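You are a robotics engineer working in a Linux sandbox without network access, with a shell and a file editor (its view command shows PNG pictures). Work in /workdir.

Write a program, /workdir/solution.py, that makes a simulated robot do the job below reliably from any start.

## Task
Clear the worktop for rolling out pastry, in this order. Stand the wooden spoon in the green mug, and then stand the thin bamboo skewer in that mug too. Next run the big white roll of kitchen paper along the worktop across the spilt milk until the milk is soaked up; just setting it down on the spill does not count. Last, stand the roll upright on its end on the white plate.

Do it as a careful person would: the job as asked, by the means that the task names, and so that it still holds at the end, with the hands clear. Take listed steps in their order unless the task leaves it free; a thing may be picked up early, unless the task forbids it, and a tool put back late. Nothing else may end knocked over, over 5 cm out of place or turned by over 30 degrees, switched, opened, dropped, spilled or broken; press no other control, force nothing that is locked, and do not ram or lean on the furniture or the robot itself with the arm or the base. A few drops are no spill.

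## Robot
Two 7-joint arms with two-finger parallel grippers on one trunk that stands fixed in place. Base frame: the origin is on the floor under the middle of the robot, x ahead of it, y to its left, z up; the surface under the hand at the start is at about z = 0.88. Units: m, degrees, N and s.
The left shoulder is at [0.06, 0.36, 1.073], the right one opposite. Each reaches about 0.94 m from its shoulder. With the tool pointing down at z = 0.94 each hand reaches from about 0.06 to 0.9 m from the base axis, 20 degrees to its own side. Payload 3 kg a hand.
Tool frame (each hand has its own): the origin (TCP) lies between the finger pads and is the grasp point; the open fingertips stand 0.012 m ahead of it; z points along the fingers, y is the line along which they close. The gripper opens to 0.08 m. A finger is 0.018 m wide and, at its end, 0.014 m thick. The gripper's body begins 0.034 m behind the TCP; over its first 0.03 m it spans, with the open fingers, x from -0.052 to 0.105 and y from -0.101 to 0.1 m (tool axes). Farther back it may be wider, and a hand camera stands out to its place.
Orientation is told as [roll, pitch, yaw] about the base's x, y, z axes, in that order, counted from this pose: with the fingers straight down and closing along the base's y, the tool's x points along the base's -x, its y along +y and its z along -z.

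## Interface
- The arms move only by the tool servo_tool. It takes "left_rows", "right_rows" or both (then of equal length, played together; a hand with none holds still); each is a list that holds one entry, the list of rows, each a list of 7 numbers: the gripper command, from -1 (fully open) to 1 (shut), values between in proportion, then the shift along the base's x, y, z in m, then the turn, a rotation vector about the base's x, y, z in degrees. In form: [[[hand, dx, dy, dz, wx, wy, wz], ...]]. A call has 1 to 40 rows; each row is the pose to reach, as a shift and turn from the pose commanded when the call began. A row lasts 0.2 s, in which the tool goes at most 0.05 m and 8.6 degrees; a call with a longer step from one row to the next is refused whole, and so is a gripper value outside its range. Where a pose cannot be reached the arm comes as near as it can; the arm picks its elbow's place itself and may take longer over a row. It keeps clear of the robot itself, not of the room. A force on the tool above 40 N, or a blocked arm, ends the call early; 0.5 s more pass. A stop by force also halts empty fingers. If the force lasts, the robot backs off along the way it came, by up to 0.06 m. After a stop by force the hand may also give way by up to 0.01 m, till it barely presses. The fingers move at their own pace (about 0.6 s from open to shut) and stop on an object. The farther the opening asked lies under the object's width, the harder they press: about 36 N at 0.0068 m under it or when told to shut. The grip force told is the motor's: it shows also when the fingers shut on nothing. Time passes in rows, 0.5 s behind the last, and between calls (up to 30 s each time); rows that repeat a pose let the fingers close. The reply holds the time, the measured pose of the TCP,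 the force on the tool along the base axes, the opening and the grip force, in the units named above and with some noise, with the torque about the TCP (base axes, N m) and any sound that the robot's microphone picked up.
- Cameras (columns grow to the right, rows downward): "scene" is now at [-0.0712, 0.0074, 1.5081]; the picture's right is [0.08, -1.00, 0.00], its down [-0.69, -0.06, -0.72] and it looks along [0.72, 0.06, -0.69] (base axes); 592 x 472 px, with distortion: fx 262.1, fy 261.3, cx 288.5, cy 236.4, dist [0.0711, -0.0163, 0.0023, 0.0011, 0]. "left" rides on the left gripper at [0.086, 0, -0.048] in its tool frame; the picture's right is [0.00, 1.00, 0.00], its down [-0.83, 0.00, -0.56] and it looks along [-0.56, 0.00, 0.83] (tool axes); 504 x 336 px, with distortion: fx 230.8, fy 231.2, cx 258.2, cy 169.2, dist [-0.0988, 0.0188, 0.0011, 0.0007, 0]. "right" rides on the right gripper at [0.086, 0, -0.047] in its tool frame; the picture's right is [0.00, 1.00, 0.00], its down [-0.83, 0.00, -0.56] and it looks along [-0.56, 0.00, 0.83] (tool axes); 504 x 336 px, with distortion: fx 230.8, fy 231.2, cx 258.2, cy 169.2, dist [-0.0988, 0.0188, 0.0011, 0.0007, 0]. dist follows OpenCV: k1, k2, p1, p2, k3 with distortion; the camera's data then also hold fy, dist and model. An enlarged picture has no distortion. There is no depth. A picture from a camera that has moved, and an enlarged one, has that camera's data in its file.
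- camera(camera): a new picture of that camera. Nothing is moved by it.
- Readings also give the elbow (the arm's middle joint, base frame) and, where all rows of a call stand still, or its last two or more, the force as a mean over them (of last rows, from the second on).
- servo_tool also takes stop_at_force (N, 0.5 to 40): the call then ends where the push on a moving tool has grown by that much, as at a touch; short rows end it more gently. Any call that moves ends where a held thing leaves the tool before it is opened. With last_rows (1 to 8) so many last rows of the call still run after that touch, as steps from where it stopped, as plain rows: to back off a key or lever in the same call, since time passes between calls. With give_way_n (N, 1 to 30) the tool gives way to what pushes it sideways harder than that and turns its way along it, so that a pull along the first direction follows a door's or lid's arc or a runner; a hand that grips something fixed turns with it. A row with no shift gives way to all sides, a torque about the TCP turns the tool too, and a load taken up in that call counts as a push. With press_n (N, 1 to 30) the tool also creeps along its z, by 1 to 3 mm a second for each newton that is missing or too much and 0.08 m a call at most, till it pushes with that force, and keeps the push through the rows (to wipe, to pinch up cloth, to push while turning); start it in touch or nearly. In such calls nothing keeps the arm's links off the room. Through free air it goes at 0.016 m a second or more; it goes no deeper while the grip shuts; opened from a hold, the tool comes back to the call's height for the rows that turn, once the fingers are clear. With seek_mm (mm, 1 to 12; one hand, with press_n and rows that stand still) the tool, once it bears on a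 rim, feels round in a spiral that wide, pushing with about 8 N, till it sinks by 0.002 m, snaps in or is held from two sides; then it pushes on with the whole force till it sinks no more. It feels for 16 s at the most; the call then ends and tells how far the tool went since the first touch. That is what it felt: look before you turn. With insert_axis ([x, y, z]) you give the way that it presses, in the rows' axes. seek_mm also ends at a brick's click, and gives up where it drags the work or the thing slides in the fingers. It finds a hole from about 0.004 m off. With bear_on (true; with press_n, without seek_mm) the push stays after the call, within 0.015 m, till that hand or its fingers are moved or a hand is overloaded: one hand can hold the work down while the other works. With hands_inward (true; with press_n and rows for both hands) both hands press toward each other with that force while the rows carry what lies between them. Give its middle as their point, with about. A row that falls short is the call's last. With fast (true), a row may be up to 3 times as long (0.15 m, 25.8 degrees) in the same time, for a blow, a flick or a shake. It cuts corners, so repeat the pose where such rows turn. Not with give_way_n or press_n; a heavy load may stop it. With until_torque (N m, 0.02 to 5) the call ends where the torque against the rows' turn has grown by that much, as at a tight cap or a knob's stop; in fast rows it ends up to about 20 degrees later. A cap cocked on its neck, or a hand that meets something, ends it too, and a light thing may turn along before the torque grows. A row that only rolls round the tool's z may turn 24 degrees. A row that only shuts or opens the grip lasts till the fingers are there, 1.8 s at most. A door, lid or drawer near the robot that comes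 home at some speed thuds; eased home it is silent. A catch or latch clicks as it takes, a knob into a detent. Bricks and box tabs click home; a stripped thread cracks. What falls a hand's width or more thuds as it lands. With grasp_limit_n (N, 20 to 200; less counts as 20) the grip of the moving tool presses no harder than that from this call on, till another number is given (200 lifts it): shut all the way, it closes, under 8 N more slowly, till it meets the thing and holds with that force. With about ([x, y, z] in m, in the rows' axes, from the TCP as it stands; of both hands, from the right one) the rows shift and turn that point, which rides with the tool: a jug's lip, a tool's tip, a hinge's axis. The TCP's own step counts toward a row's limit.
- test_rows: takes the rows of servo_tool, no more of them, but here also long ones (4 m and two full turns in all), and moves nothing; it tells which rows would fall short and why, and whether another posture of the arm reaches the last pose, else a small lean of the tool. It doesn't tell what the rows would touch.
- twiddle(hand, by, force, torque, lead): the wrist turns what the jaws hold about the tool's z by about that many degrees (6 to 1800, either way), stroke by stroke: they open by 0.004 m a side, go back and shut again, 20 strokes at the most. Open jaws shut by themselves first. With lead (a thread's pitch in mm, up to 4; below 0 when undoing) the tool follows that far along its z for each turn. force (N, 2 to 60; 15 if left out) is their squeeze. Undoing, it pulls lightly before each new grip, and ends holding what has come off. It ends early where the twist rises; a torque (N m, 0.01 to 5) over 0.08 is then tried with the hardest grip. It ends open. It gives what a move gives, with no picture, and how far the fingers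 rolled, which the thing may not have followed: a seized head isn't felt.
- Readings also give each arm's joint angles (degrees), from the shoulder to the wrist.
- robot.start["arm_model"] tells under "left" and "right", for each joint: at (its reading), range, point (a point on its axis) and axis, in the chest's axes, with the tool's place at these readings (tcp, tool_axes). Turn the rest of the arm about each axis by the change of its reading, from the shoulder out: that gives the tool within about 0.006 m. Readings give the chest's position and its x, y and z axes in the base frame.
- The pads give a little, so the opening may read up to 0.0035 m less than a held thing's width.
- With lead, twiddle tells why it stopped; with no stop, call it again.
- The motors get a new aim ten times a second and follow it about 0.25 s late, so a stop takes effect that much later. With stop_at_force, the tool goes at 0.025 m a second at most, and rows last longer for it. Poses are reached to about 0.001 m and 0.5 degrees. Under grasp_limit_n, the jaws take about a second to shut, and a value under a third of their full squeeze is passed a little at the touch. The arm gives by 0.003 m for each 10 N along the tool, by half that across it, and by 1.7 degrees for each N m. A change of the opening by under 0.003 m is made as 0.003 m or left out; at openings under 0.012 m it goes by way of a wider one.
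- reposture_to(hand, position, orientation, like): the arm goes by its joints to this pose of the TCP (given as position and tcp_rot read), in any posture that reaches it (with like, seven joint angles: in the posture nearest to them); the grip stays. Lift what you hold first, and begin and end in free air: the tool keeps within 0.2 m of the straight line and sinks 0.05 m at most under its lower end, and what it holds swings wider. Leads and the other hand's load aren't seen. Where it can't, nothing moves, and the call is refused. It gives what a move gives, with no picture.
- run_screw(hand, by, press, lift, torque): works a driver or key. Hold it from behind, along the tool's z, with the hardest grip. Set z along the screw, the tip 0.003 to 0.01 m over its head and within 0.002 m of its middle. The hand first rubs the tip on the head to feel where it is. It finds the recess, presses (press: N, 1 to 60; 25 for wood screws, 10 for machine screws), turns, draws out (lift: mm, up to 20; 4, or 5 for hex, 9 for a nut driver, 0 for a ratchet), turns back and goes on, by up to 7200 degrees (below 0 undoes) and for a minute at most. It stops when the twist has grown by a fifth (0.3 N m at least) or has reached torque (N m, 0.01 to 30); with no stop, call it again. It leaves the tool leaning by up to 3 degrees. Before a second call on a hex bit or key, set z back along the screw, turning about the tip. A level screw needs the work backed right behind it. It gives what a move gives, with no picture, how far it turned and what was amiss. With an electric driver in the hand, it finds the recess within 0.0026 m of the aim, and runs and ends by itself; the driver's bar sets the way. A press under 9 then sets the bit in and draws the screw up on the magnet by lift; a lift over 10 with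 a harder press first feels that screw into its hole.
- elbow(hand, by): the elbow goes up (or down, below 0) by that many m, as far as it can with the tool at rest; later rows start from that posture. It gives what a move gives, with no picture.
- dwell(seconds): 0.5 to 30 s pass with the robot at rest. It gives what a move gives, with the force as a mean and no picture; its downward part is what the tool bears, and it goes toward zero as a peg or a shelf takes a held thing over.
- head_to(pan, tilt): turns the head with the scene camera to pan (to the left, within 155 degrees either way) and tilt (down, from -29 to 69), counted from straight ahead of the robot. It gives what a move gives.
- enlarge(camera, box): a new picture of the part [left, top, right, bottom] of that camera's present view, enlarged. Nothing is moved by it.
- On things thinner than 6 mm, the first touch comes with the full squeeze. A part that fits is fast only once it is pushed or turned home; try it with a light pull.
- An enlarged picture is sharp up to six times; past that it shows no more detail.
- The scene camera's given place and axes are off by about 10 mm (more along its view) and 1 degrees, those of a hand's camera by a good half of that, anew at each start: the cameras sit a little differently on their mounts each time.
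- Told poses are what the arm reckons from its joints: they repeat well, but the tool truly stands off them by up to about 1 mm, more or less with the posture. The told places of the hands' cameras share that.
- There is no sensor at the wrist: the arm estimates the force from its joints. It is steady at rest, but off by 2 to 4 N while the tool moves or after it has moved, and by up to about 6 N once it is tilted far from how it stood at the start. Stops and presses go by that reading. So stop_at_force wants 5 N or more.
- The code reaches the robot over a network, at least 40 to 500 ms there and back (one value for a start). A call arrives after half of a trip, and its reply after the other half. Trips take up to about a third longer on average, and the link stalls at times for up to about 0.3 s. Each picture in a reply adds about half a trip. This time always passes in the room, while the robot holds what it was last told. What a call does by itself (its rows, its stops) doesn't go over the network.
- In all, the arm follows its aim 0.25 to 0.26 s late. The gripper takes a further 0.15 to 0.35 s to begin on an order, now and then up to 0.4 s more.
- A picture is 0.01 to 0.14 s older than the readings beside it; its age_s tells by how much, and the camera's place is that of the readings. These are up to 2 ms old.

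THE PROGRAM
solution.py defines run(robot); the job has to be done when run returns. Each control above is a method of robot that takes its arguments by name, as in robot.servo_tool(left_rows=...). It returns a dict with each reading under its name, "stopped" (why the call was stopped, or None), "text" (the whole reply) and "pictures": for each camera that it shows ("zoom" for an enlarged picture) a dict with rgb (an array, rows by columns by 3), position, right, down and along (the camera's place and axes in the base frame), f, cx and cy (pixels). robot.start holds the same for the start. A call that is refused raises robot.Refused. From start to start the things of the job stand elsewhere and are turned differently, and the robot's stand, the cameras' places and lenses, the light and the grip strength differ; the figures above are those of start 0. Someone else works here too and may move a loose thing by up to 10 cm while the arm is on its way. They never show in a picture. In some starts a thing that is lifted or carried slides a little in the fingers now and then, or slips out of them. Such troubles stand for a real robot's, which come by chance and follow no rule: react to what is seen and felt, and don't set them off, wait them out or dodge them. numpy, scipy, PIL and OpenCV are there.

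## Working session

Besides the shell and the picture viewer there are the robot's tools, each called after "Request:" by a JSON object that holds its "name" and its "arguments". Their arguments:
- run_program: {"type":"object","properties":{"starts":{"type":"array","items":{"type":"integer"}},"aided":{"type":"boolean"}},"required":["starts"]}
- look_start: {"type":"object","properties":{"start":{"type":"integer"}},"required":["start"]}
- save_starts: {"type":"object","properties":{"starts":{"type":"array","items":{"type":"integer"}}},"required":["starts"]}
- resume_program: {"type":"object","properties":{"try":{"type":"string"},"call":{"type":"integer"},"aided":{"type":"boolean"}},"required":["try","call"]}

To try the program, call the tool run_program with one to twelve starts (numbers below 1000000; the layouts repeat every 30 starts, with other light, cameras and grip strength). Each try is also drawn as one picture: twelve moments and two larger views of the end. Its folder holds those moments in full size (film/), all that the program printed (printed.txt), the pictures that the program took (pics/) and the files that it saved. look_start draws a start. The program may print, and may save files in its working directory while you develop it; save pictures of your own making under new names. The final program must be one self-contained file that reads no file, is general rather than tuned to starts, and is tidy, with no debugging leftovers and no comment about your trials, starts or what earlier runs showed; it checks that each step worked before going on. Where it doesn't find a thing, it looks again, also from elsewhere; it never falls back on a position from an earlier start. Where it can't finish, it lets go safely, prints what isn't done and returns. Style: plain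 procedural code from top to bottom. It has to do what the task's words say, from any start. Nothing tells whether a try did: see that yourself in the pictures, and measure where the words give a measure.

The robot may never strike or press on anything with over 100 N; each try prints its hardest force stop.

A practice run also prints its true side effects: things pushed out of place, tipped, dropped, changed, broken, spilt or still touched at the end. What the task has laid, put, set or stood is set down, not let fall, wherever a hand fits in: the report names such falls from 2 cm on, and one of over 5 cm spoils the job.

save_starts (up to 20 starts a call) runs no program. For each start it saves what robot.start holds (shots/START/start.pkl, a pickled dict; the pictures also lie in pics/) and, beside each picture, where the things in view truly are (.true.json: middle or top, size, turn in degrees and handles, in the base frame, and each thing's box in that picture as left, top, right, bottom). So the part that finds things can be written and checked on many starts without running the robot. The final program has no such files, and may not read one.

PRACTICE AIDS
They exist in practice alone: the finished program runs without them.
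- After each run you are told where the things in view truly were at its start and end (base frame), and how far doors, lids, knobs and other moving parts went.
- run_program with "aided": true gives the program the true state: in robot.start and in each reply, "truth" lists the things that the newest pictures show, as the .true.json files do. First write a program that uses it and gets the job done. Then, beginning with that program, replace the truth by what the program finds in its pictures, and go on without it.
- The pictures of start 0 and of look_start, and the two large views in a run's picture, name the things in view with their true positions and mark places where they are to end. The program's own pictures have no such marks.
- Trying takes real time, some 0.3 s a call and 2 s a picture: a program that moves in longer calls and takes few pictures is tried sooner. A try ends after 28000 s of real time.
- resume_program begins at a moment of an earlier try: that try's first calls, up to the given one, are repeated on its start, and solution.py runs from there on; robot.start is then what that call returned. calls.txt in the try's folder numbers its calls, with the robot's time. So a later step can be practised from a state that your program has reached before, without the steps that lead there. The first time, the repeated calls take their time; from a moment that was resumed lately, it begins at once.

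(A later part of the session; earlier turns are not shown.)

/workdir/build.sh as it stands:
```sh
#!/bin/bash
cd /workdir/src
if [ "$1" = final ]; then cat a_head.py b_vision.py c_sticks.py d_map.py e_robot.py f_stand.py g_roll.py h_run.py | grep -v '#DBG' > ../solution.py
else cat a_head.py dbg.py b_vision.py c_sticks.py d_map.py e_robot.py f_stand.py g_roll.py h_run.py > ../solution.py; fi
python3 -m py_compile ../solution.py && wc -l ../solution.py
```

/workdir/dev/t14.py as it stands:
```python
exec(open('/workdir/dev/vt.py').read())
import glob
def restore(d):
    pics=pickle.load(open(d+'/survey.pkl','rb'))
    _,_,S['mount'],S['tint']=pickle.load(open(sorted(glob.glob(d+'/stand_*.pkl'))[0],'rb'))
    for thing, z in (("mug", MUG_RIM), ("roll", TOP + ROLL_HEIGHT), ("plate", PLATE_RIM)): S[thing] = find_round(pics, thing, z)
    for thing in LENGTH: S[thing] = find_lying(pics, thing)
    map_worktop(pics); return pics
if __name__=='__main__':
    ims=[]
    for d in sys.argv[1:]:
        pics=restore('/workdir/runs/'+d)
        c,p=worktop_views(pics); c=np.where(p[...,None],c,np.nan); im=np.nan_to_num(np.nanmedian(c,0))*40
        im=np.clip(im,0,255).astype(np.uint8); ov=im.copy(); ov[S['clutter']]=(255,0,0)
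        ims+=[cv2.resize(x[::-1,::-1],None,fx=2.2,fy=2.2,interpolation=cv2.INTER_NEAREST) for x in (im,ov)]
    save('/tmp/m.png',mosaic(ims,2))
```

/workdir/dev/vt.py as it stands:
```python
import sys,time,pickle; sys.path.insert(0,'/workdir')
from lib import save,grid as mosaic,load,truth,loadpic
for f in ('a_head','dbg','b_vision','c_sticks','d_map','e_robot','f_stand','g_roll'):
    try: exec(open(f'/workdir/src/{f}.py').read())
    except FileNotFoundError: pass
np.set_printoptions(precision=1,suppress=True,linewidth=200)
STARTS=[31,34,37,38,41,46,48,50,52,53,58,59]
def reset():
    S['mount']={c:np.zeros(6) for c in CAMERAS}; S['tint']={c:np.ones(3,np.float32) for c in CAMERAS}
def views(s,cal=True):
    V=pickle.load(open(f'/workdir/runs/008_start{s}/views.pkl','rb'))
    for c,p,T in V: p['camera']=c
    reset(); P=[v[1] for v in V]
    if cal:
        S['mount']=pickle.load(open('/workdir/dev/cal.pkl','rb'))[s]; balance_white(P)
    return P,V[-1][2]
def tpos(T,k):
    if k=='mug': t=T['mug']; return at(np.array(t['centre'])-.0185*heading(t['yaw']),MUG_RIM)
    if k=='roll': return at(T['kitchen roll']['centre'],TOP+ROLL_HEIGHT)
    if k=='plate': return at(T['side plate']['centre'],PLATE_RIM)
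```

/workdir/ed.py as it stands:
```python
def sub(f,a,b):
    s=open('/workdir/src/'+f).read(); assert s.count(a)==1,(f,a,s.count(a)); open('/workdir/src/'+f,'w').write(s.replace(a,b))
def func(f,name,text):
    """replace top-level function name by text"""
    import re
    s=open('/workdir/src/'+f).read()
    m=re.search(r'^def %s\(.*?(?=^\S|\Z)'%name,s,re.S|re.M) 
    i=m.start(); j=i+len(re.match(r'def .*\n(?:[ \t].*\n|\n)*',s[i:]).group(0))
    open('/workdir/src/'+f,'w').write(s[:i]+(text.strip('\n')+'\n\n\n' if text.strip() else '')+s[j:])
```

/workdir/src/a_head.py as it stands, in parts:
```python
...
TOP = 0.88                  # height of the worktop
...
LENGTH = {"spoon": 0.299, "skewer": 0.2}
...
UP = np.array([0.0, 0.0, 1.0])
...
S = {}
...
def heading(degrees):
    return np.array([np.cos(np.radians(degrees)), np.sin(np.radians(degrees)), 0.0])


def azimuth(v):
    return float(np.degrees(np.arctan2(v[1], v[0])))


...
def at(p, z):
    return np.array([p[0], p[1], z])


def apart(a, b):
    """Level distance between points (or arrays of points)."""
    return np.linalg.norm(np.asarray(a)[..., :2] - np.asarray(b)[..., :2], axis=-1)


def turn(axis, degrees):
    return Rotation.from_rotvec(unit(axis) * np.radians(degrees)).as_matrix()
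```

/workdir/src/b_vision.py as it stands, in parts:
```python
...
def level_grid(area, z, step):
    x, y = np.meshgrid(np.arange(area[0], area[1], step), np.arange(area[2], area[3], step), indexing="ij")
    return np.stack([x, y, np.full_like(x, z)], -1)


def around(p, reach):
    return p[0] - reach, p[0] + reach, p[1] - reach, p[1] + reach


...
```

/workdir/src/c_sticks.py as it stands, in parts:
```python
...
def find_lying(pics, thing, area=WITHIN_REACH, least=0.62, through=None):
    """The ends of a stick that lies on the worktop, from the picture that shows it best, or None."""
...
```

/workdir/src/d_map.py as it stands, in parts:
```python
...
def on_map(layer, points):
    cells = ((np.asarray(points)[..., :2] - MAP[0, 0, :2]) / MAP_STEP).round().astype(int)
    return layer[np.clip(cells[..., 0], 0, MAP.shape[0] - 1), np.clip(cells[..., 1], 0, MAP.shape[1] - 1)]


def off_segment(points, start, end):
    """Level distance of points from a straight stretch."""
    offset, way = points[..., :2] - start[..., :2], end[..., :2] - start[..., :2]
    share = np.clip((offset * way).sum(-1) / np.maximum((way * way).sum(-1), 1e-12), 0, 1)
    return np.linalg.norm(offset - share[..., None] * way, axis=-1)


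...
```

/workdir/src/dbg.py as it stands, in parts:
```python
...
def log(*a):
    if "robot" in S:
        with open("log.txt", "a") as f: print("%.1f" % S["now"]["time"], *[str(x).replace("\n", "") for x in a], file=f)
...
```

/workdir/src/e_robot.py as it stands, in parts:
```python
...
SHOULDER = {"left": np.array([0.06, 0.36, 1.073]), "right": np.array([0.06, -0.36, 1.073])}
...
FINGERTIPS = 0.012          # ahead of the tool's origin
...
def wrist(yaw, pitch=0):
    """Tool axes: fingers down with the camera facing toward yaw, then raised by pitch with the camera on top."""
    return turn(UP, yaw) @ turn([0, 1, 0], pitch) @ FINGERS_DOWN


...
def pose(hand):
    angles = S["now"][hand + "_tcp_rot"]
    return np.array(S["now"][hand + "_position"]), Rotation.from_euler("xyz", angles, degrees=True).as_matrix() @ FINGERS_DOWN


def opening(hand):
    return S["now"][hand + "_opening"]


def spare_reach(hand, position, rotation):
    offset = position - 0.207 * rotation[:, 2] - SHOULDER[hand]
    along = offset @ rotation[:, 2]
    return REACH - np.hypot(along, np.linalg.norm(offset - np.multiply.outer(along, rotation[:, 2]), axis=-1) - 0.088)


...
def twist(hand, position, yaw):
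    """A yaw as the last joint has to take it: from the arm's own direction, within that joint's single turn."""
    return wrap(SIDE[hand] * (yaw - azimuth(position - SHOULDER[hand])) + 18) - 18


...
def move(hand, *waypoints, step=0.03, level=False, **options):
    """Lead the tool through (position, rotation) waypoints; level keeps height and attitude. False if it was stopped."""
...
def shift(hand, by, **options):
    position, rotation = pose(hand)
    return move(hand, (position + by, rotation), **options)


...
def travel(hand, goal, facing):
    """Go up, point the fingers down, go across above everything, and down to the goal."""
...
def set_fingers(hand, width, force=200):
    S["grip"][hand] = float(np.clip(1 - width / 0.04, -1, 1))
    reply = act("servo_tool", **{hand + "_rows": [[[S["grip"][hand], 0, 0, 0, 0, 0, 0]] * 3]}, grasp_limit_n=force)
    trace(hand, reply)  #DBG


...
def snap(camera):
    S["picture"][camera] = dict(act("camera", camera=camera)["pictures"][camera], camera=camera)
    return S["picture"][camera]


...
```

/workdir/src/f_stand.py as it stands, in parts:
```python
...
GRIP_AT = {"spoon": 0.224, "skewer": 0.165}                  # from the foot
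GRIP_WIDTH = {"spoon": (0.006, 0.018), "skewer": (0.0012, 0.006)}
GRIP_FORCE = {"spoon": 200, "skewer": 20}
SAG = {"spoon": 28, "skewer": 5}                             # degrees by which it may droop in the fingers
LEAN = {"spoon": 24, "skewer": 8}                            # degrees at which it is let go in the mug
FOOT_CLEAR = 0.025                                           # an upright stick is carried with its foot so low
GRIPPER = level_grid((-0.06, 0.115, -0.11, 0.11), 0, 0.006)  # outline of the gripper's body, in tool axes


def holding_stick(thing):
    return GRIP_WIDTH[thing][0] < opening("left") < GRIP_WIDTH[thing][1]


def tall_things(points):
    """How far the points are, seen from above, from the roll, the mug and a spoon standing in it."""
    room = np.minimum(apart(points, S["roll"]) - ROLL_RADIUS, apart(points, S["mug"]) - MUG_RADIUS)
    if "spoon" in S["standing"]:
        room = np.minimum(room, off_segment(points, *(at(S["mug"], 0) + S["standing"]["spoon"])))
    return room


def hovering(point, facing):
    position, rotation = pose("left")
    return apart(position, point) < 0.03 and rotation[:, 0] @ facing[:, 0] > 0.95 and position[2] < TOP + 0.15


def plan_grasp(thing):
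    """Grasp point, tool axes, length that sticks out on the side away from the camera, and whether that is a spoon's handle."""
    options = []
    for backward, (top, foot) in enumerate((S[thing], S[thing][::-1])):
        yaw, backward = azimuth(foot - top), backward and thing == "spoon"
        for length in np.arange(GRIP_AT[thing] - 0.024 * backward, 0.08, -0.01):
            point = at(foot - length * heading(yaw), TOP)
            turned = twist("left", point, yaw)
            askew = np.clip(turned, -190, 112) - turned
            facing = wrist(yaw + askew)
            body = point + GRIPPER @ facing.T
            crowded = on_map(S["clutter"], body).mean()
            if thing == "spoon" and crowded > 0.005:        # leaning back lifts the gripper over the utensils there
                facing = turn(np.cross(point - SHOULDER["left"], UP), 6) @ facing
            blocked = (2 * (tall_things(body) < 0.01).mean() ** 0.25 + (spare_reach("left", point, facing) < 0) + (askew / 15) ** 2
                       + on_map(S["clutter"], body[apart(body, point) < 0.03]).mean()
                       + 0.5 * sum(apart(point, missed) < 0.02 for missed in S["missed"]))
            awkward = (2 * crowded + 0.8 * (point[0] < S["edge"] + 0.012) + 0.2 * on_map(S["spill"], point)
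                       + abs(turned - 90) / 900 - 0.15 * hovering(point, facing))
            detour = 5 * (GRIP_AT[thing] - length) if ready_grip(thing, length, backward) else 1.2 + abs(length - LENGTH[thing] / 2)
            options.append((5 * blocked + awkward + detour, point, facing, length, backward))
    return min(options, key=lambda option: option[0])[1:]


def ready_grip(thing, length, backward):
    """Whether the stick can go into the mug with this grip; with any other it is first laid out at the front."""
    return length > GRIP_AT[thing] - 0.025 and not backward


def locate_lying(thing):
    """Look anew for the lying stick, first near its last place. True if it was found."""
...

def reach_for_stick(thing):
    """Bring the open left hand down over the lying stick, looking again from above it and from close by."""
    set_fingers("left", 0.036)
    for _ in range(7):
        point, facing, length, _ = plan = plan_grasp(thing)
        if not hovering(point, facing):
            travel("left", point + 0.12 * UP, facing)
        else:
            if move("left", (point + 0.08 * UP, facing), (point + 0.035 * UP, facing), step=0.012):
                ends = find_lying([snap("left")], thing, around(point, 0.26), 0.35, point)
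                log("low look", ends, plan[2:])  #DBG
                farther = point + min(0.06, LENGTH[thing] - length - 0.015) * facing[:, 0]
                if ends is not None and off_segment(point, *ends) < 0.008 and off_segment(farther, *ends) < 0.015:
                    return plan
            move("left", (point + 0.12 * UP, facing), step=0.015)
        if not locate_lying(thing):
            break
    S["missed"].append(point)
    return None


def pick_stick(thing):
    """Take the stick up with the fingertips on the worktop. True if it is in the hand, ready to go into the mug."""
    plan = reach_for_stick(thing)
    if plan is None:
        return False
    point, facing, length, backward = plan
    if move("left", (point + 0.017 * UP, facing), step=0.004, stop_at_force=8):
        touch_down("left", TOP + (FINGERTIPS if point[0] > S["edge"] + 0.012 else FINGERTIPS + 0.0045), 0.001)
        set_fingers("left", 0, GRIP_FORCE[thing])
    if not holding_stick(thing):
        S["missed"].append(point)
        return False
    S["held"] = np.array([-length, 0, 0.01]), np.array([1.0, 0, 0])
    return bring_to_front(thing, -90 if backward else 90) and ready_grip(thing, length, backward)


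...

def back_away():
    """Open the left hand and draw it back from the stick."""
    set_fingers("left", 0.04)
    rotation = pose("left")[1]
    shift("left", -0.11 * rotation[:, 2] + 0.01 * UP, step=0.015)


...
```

View /tmp/m.png

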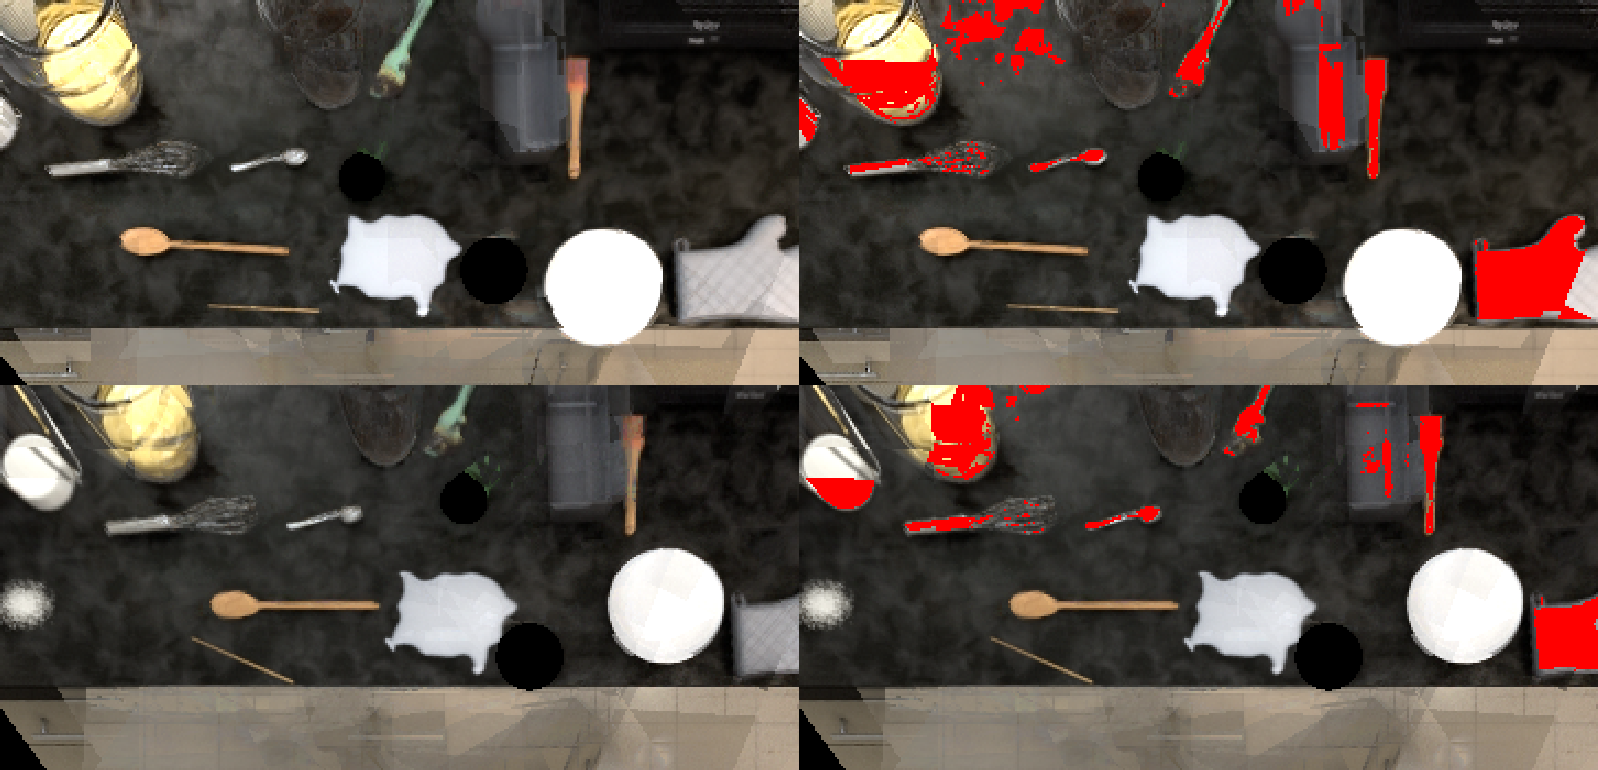

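```bash
cd /workdir && cat > /tmp/e.py <<'EOF'
from ed import *
sub('f_stand.py','''GRIP_FORCE = {"spoon": 200, "skewer": 20}
''','''GRIP_FORCE = {"spoon": 200, "skewer": 20}
AJAR = {"spoon": 0.026, "skewer": 0.016}                     # opening with which the fingers come down
''')
sub('f_stand.py','''GRIPPER = level_grid((-0.06, 0.115, -0.11, 0.11), 0, 0.006)  # outline of the gripper's body, in tool axes
''','''GRIPPER = level_grid((-0.055, 0.11, -0.105, 0.11), 0, 0.006) # outline of the gripper's body, in tool axes
FINGERS = level_grid((-0.012, 0.013, -0.028, 0.029), 0, 0.004)
''')
func('f_stand.py','plan_grasp','''
def plan_grasp(thing):
    """Grasp point, tool axes, length that sticks out on the side away from the camera, and whether that is a spoon's handle."""
    options = []
    for backward, (top, foot) in enumerate((S[thing], S[thing][::-1])):
        yaw, backward = azimuth(foot - top), backward and thing == "spoon"
        for length in np.arange(0.2 if backward else LENGTH[thing] - 0.015, 0.08, -0.01):
            point = at(foot - length * heading(yaw), TOP)
            turned = twist("left", point, yaw)
            askew = np.clip(turned, -190, 112) - turned
            facing = wrist(yaw + askew)
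            body, fingers = point + GRIPPER @ facing.T, point + FINGERS @ facing.T
            crowded = on_map(S["clutter"], body).mean()
            if thing == "spoon" and crowded > 0.005:        # leaning back lifts the gripper over the utensils there
                facing = turn(np.cross(point - SHOULDER["left"], UP), 6) @ facing
            blocked = (60 * (tall_things(body) < 0.008).mean() ** 0.5 + 15 * on_map(S["clutter"], fingers).mean() ** 0.5
                       + 10 * (spare_reach("left", point, facing) < 0) + (askew / 7) ** 2
                       + 2.5 * sum(apart(point, missed) < 0.015 for missed in S["missed"]))
            awkward = (2 * crowded + 0.8 * (point[0] < S["edge"] + 0.012) + 0.2 * on_map(S["spill"], point)
                       + abs(turned - 90) / 900 - 0.15 * hovering(point, facing))
            detour = 8 * abs(GRIP_AT[thing] - length) if ready_grip(thing, length, backward) else 1.2 + abs(length - LENGTH[thing] / 2)
            options.append((blocked + awkward + detour, point, facing, length, backward))
    return min(options, key=lambda option: option[0])[1:]
''')
sub('f_stand.py','return length > GRIP_AT[thing] - 0.025 and not backward','return abs(length - GRIP_AT[thing]) < 0.025 and not backward')
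func('f_stand.py','reach_for_stick','''
def reach_for_stick(thing):
    """Bring the open left hand down over the lying stick, looking again from above it and from close by."""
    set_fingers("left", AJAR[thing])
    for _ in range(6):
        point, facing, length, _ = plan = plan_grasp(thing)
        if not hovering(point, facing):
            travel("left", point + 0.12 * UP, facing)
        else:
            move("left", (point + 0.11 * UP, facing), step=0.012)
            if move("left", (point + 0.035 * UP, facing), step=0.005, stop_at_force=10):
                ends = find_lying([snap("left")], thing, around(point, 0.26), 0.25, point)
                log("low look", ends, plan[2:])  #DBG
                farther = point + min(0.06, LENGTH[thing] - length - 0.012) * facing[:, 0]
                if ends is not None and off_segment(point, *ends) < 0.005 and off_segment(farther, *ends) < 0.015:
                    return plan
            else:
                S["missed"].append(point)
            move("left", (point + 0.12 * UP, facing), step=0.015)
        if not locate_lying(thing):
            break
    S["missed"].append(point)
    return None
''')
sub('f_stand.py','''        set_fingers("left", 0, GRIP_FORCE[thing])
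    if not holding_stick(thing):
''','''        if pose("left")[0][2] < TOP + FINGERTIPS + GRIP_WIDTH[thing][1] / 2:       # else a finger stands on something
            set_fingers("left", 0, GRIP_FORCE[thing])
    if not holding_stick(thing):
''')
sub('f_stand.py','''    return GRIP_WIDTH[thing][0] < opening("left") < GRIP_WIDTH[thing][1]''','''    return S["grip"]["left"] == 1 and GRIP_WIDTH[thing][0] < opening("left") < GRIP_WIDTH[thing][1]''')
func('f_stand.py','back_away','''
def back_away(thing):
    """Open the left hand, only a little if its fingers are down on the worktop, and draw it back from the stick."""
    way = pose("left")[1][:, 2]
    set_fingers("left", AJAR[thing] if way[2] < -0.9 else 0.04)
    shift("left", -0.11 * way + 0.01 * UP, step=0.015)
''')
sub('f_stand.py','        back_away()\n','        back_away(thing)\n')
EOF
python3 /tmp/e.py && ./build.sh && cat > dev/t15.py <<'EOF'
__name__='x'
exec(open('/workdir/dev/t14.py').read())
np.set_printoptions(precision=3)
restore('/workdir/runs/019_start102')
S.update(standing={'spoon':np.array([[-0.02,0.022,0.884],[0.0799,-0.1029,1.1366]])},missed=[],now={'left_position':[0.6,0.42,1.24],'left_tcp_rot':[0,-10,-60]})
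S['skewer']=np.array([[0.8677,0.1523,0.882],[0.7798,0.3308,0.882]])
for k in range(6):
    t=time.time(); p,f,l,b=plan_grasp('skewer'); print(p,round(azimuth(f[:,1])-90),round(l,3),round(time.time()-t,2)); S['missed'].append(p)
EOF
python3 dev/t15.py
```

```text
1247 ../solution.py
[0.786 0.318 0.88 ] -64 0.185 0.01
[0.786 0.318 0.88 ] -64 0.185 0.01
[0.786 0.318 0.88 ] -64 0.185 0.01
[0.786 0.318 0.88 ] -64 0.185 0.01
[0.786 0.318 0.88 ] -64 0.185 0.01
[0.795 0.3   0.88 ] -64 0.165 0.01
```

```bash
cd /workdir; ls; wc -l src/*.py solution.py; cat build.sh
```

```text
__pycache__
build.sh
core0.py
dev
e1.py
e2.py
e3.py
e4.py
e5.py
e6.py
e7.py
ed.py
kin.py
lg
lib.py
mont.py
pics
runs
shots
sm
solution.py
src
start0
tab.py
    54 src/a_head.py
   246 src/b_vision.py
   126 src/c_sticks.py
    84 src/d_map.py
    12 src/dbg.py
   219 src/e_robot.py
   295 src/f_stand.py
   189 src/g_roll.py
    22 src/h_run.py
  1247 solution.py
  2494 total
#!/bin/bash
cd /workdir/src
if [ "$1" = final ]; then cat a_head.py b_vision.py c_sticks.py d_map.py e_robot.py f_stand.py g_roll.py h_run.py | grep -v '#DBG' > ../solution.py
else cat a_head.py dbg.py b_vision.py c_sticks.py d_map.py e_robot.py f_stand.py g_roll.py h_run.py > ../solution.py; fi
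python3 -m py_compile ../solution.py && wc -l ../solution.py
```

```bash
cd /workdir; cat src/a_head.py src/dbg.py src/b_vision.py
```

```text
"""Clear the worktop: spoon and skewer into the mug, mop up the milk with the roll, stand the roll on the plate."""
import cv2
import numpy as np
from scipy.spatial.transform import Rotation

# Sizes of the things (m).
TOP = 0.88                  # height of the worktop
MUG_RADIUS, MUG_INNER, MUG_RIM, MUG_FLOOR = 0.039, 0.035, TOP + 0.095, TOP + 0.004
ROLL_RADIUS, ROLL_CORE, ROLL_HEIGHT = 0.056, 0.021, 0.23
PLATE_RADIUS, PLATE_RIM, PLATE_WELL = 0.099, TOP + 0.02, TOP + 0.006
LENGTH = {"spoon": 0.299, "skewer": 0.2}
SHAFT = 0.0085              # half the width of the spoon's handle, with its blur in a picture
WORK_AREA = (0.40, 1.10, -0.60, 0.85)       # x from, x to, y from, y to
WITHIN_REACH = (0.42, 0.98, -0.50, 0.85)

UP = np.array([0.0, 0.0, 1.0])
HANDS = ("left", "right")
CAMERAS = ("left", "right", "scene")

# What the program has learnt in this run: readings, camera errors, where things were last seen.
S = {}


# ---------------------------------------------------------------- geometry

def unit(v):
    return np.asarray(v, float) / max(np.linalg.norm(v), 1e-9)


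def heading(degrees):
    return np.array([np.cos(np.radians(degrees)), np.sin(np.radians(degrees)), 0.0])


def azimuth(v):
    return float(np.degrees(np.arctan2(v[1], v[0])))


def wrap(degrees):
    return (degrees + 180) % 360 - 180


def at(p, z):
    return np.array([p[0], p[1], z])


def apart(a, b):
    """Level distance between points (or arrays of points)."""
    return np.linalg.norm(np.asarray(a)[..., :2] - np.asarray(b)[..., :2], axis=-1)


def turn(axis, degrees):
    return Rotation.from_rotvec(unit(axis) * np.radians(degrees)).as_matrix()


import pickle as _pickle
np.set_printoptions(precision=4, suppress=True, linewidth=200)
def log(*a):
    if "robot" in S:
        with open("log.txt", "a") as f: print("%.1f" % S["now"]["time"], *[str(x).replace("\n", "") for x in a], file=f)
def trace(hand, r):
    extra = [l for l in r["text"].split("\n") if "reach" in l or "sound" in l or "heard" in l]
    log("   ", hand[0], r[hand + "_position"], r[hand + "_tcp_rot"], "F", r[hand + "_wrist_force"], "op", r[hand + "_opening"], r[hand + "_grasp_force"], "q", [round(q) for q in r[hand + "_joint angles"]], r["stopped"] or "", *extra)
def keep(name, x):
    _pickle.dump(x, open(name + ".pkl", "wb"))


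# ---------------------------------------------------------------- pictures

def eye(pic, mount=None):
    """Place and axes of a picture's camera, corrected for the error of its mount."""
    mount = S["mount"][pic["camera"]] if mount is None else mount
    axes = np.array([pic["right"], pic["down"], pic["along"]])
    return pic["position"] + mount[:3] @ axes, Rotation.from_rotvec(mount[3:]).as_matrix() @ axes


def project(pic, points):
    origin, axes = eye(pic)
    d = (np.asarray(points, float) - origin) @ axes.T
    depth = np.maximum(d[..., 2], 1e-3)
    x, y = d[..., 0] / depth, d[..., 1] / depth
    r2 = x * x + y * y
    if pic.get("dist") is not None:
        k1, k2, p1, p2, k3 = pic["dist"]
        s = 1 + r2 * (k1 + r2 * (k2 + r2 * k3))
        x, y = x * s + 2 * p1 * x * y + p2 * (r2 + 2 * x * x), y * s + p1 * (r2 + 2 * y * y) + 2 * p2 * x * y
    uv = np.stack([pic["cx"] + pic["f"] * x, pic["cy"] + pic.get("fy", pic["f"]) * y], -1)
    return np.where(r2[..., None] > 3.2, -99.0, uv)


def sample(pic, grid):
    """White-balanced colours that a picture shows at a grid of points, and which of the points are in view."""
    uv = project(pic, grid).astype(np.float32)
    height, width = pic["rgb"].shape[:2]
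    seen = (uv[..., 0] > 1) & (uv[..., 0] < width - 2) & (uv[..., 1] > 1) & (uv[..., 1] < height - 2)
    colours = cv2.remap(pic["rgb"].astype(np.float32), uv[..., 0], uv[..., 1], cv2.INTER_LINEAR,
                        borderMode=cv2.BORDER_REPLICATE)
    return colours / S["tint"][pic["camera"]], seen


def level_grid(area, z, step):
    x, y = np.meshgrid(np.arange(area[0], area[1], step), np.arange(area[2], area[3], step), indexing="ij")
    return np.stack([x, y, np.full_like(x, z)], -1)


def around(p, reach):
    return p[0] - reach, p[0] + reach, p[1] - reach, p[1] + reach


def blur(image, sigma):
    return cv2.GaussianBlur(image.astype(np.float32), (0, 0), sigma)


def disc(radius):
    return cv2.getStructuringElement(cv2.MORPH_ELLIPSE, (2 * radius + 1, 2 * radius + 1))


def grow(mask, radius):
    return cv2.dilate(mask.astype(np.uint8), disc(radius)) > 0


def opened(image, radius):
    return cv2.morphologyEx(image.astype(np.float32), cv2.MORPH_OPEN, disc(radius))


def darkness(pic):
    """Grey level of the bare worktop in a picture."""
    if "dark" not in pic:
        colours, seen = sample(pic, level_grid((0.6, 0.95, -0.5, 0.7), TOP, 0.008))
        pic["dark"] = float(np.percentile(colours.mean(2)[seen], 35)) if seen.sum() > 300 else 25.0
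    return float(np.clip(pic["dark"], 10, 45))


def is_wood(colours):
    r, g, b = np.moveaxis(colours, -1, 0)
    return (r > 1.5 * b + 4) & (r > 45) & (r - g > 0.55 * (g - b)) & (r - g < 1.9 * (g - b))


def is_green(colours):
    r, g, b = np.moveaxis(colours, -1, 0)
    return (g > 1.5 * r + 3) & (g > 1.3 * b + 3)


# ---------------------------------------------------------------- calibration

def balance_white(pics):
    """Take each camera's colour cast from the white things in the middle of the worktop."""
    grid = level_grid((0.58, 0.85, -0.45, 0.3), TOP, 0.004)
    for camera in CAMERAS:
        white = [np.zeros((0, 3))]
        for pic in pics:
            if pic["camera"] == camera:
                colours, seen = sample(pic, grid)
                grey = colours.mean(2)
                white.append(colours[seen & (grey > 4 * darkness(pic)) & (colours.max(2) < 245)
                                     & (np.ptp(colours, axis=2) < 0.3 * grey)])
        white = np.vstack(white)
        if len(white) > 100:
            S["tint"][camera] = np.median(white / white.mean(1, keepdims=True), 0).astype(np.float32)


def marbling(pic, grid):
    """The pattern of the bare worktop as a picture shows it, and where it shows it."""
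    colours, seen = sample(pic, grid)
    grey = blur(colours.mean(2), 0.8)
    origin = eye(pic)[0]
    seen &= ((grid - origin) ** 2).sum(2) / (origin[2] - TOP) / pic["f"] < 0.006
    bare = seen & ~grow(seen & (grey > 1.9 * darkness(pic) + 9), 3)
    level = np.log(grey + 8)
    detail = level - blur(level * bare, 5) / np.maximum(blur(bare, 5), 1e-3)
    return (np.clip(detail, -0.2, 0.2) * bare).astype(np.float32), bare


def peak_offset(before, peak, after):
    return 0.5 * (before - after) / np.minimum(before - 2 * peak + after, -1e-9)


def match_marbling(pics, span):
    """Pairs of sight lines, in their cameras' axes, that meet at the same patch of the worktop."""
    step, half = 0.002, 20
    grid = level_grid(np.array([0.52, 1.03, -0.53, 0.78]) + span * step * np.array([-1, 1, -1, 1]), TOP, step)
    pattern, bare = zip(*[marbling(pic, grid) for pic in pics])
    cover = [cv2.blur(b.astype(np.float32), (2 * half, 2 * half)) > 0.75 for b in bare]
    wide = half + span
    patches = [(r, c) for r in range(wide, grid.shape[0] - wide, half) for c in range(wide, grid.shape[1] - wide, half)]
    pairs = []
    for i, j in zip(*np.tril_indices(len(pics), -1)):
        here, there = [], []
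        for r, c in patches:
            if not (cover[i][r, c] and cover[j][r, c]) or pics[i]["camera"] == pics[j]["camera"] == "scene":
                continue
            fit = cv2.matchTemplate(pattern[j][r - wide:r + wide, c - wide:c + wide],
                                    pattern[i][r - half:r + half, c - half:c + half], cv2.TM_CCOEFF_NORMED)
            u, v = np.unravel_index(fit.argmax(), fit.shape)
            if fit[u, v] > 0.5 and 0 < u < 2 * span and 0 < v < 2 * span:
                shift = [u - span + peak_offset(*fit[u - 1:u + 2, v]), v - span + peak_offset(*fit[u, v - 1:v + 2]), 0]
                here.append(grid[r, c])
                there.append(grid[r, c] + step * np.array(shift))
        if here:
            pairs.append([(pics[k], (np.array(p) - eye(pics[k])[0]) @ eye(pics[k])[1].T) for k, p in ((i, here), (j, there))])
    return pairs


def mismatch(pairs, mounts):
    """By how much the matched sight lines miss each other on the worktop, with these mount errors."""
    misses = []
    for pair in pairs:
        hits = []
        for pic, lines in pair:
            origin, axes = eye(pic, mounts.reshape(3, 6)[CAMERAS.index(pic["camera"])])
            rays = lines @ axes
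            hits.append(origin[:2] + rays[:, :2] * (TOP - origin[2]) / rays[:, 2:])
        misses.append(hits[0] - hits[1])
    return np.vstack(misses)


def calibrate(pics):
    """Find how the cameras sit on their mounts, so that all pictures agree about the worktop's pattern."""
    spread = np.concatenate([np.repeat([0.006, 0.011], 3) * (1.8 if c == "scene" else 1) for c in CAMERAS])
    for span, slack in ((55, 0.012), (14, 0.003), (5, 0.0012)):
        pairs = match_marbling(pics, span)
        if not pairs:
            return False
        mounts = np.concatenate([S["mount"][c] for c in CAMERAS])
        for scale in (4 * slack, 2 * slack, slack, slack):
            miss = mismatch(pairs, mounts)
            weight = np.repeat(1 / (1 + (miss ** 2).sum(1) / scale ** 2), 2) / 0.002 ** 2
            slope = np.stack([(mismatch(pairs, mounts + 1e-5 * k) - miss).ravel() / 1e-5 for k in np.eye(18)], 1)
            mounts = mounts - np.linalg.solve(slope.T @ (slope * weight[:, None]) + np.diag(spread ** -2),
                                              slope.T @ (weight * miss.ravel()) + mounts / spread ** 2)
        S["mount"] = dict(zip(CAMERAS, mounts.reshape(3, 6)))
    agreeing = np.linalg.norm(mismatch(pairs, mounts), axis=1) < 0.002
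    cameras = np.vstack([[(a["camera"], b["camera"])] * len(lines) for (a, lines), (b, _) in pairs])
    return all((agreeing & (cameras == camera).any(1)).sum() > 40 for camera in CAMERAS)


# ---------------------------------------------------------------- round things

def ring_votes(colours, seen, radius, step):
    """For each cell, the share of a circle round it along which the picture turns darker outward."""
    level = blur(np.log(colours.mean(2) + 10), 1)
    slopes = np.array(np.gradient(level)) * ~grow(~seen, 2)
    slopes /= np.maximum(np.hypot(*slopes), 0.06)
    n = int(radius / step) + 3
    offsets = np.mgrid[-n:n + 1, -n:n + 1].astype(np.float32)
    distance = np.maximum(np.hypot(*offsets), 1e-6)
    ring = np.exp(-(distance - radius / step) ** 2 / 2)
    return -sum(cv2.filter2D(slopes[k], -1, (ring * offsets[k] / distance / ring.sum()).astype(np.float32),
                             borderType=cv2.BORDER_CONSTANT) for k in (0, 1))


def fit_circle(pic, centre, radius, sign):
    """Centre of the level circle whose edge lies near this one (sign 1: bright inside), and the share of it that shows."""
    spokes = np.array([heading(a) for a in range(0, 360, 5)])
    steps = np.arange(-0.008, 0.0081, 0.0005)
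    for _ in range(2):
        colours, seen = sample(pic, centre + spokes[:, None] * (radius + steps)[None, :, None])
        grey = cv2.GaussianBlur(colours.mean(2), (9, 1), 1.6)
        fall = sign * (grey[:, :-6] - grey[:, 6:])
        best = fall.argmax(1)
        rows = np.arange(len(spokes))
        contrast = fall[rows, best] / (grey[rows, best] + grey[rows, best + 6] + 10)
        clear = (seen.all(1) & (contrast > 0.15) & (best > 0) & (best < fall.shape[1] - 1)) * 1.0
        offset = steps[best + 3]
        model = np.c_[spokes[:, :2], np.ones(len(spokes))]
        fit = np.zeros(3)
        for slack in (0.005, 0.003, 0.002, 0.001, 0.001):
            weight = clear / (1 + ((offset - model @ fit) / slack) ** 2) ** 2
            fit = np.linalg.solve(model.T @ (model * weight[:, None]) + np.diag([0.05, 0.05, 3]), model.T @ (weight * offset))
        centre = centre + at(fit, 0)
    return centre, float((clear * (np.abs(offset - model @ fit) < 0.0015)).mean()) * (abs(fit[2]) < 0.003)


def see_round(pic, thing, z, area):
    """Where one picture shows the mug's rim, the roll's top or the plate's rim at height z, and how surely."""
    step = 0.002
    grid = level_grid(area, z, step)
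    colours, seen = sample(pic, grid)
    bright = (seen & (colours.mean(2) > 2.5 * darkness(pic)) & (np.ptp(colours, axis=2) < 0.35 * colours.mean(2))) * 1.0
    if thing == "mug":
        radius, sign = MUG_RADIUS, 1
        votes = ring_votes(colours, seen, radius, step) * np.clip(blur(is_green(colours) & seen, 15) / 0.015, 0, 1)
    elif thing == "roll":
        radius, sign = ROLL_CORE, -1
        votes = -ring_votes(colours, seen, radius, step) * np.clip(blur(bright, 18) / 0.6, 0, 1)
    else:
        radius, sign = PLATE_RADIUS, 1
        votes = ring_votes(colours, seen, radius, step) * np.clip(blur(bright, 25) / 0.7, 0, 1)
    best = np.unravel_index(votes.argmax(), votes.shape)
    if votes[best] < 0.3:
        return grid[best], 0.0
    return fit_circle(pic, grid[best], radius, sign)


def find_round(pics, thing, z, area=WORK_AREA, rises=(0,)):
    """The centre on which the pictures agree best, at height z or higher by one of the rises, or None."""
    places, weights = [], []
    for pic in pics:
        centre, share = see_round(pic, thing, z, area)
        if share > 0.45:
            sight = eye(pic)[0] - centre
            places.append(centre + np.outer(rises, sight / sight[2]))
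            weights.append(share ** 3 * (sight[2] / (sight @ sight)) ** 0.7)
    if not places:
        return None
    places, weights = np.stack(places, 1), np.array(weights)
    gaps = apart(places[:, :, None], places[:, None])
    support = np.exp(-(gaps / 0.008) ** 2) @ weights * (1 - 2 * np.abs(rises))[:, None]
    rise, best = np.unravel_index(support.argmax(), support.shape)
    chosen = gaps[rise, best] < 0.008
    return np.average(places[rise, chosen], axis=0, weights=weights[chosen])
```

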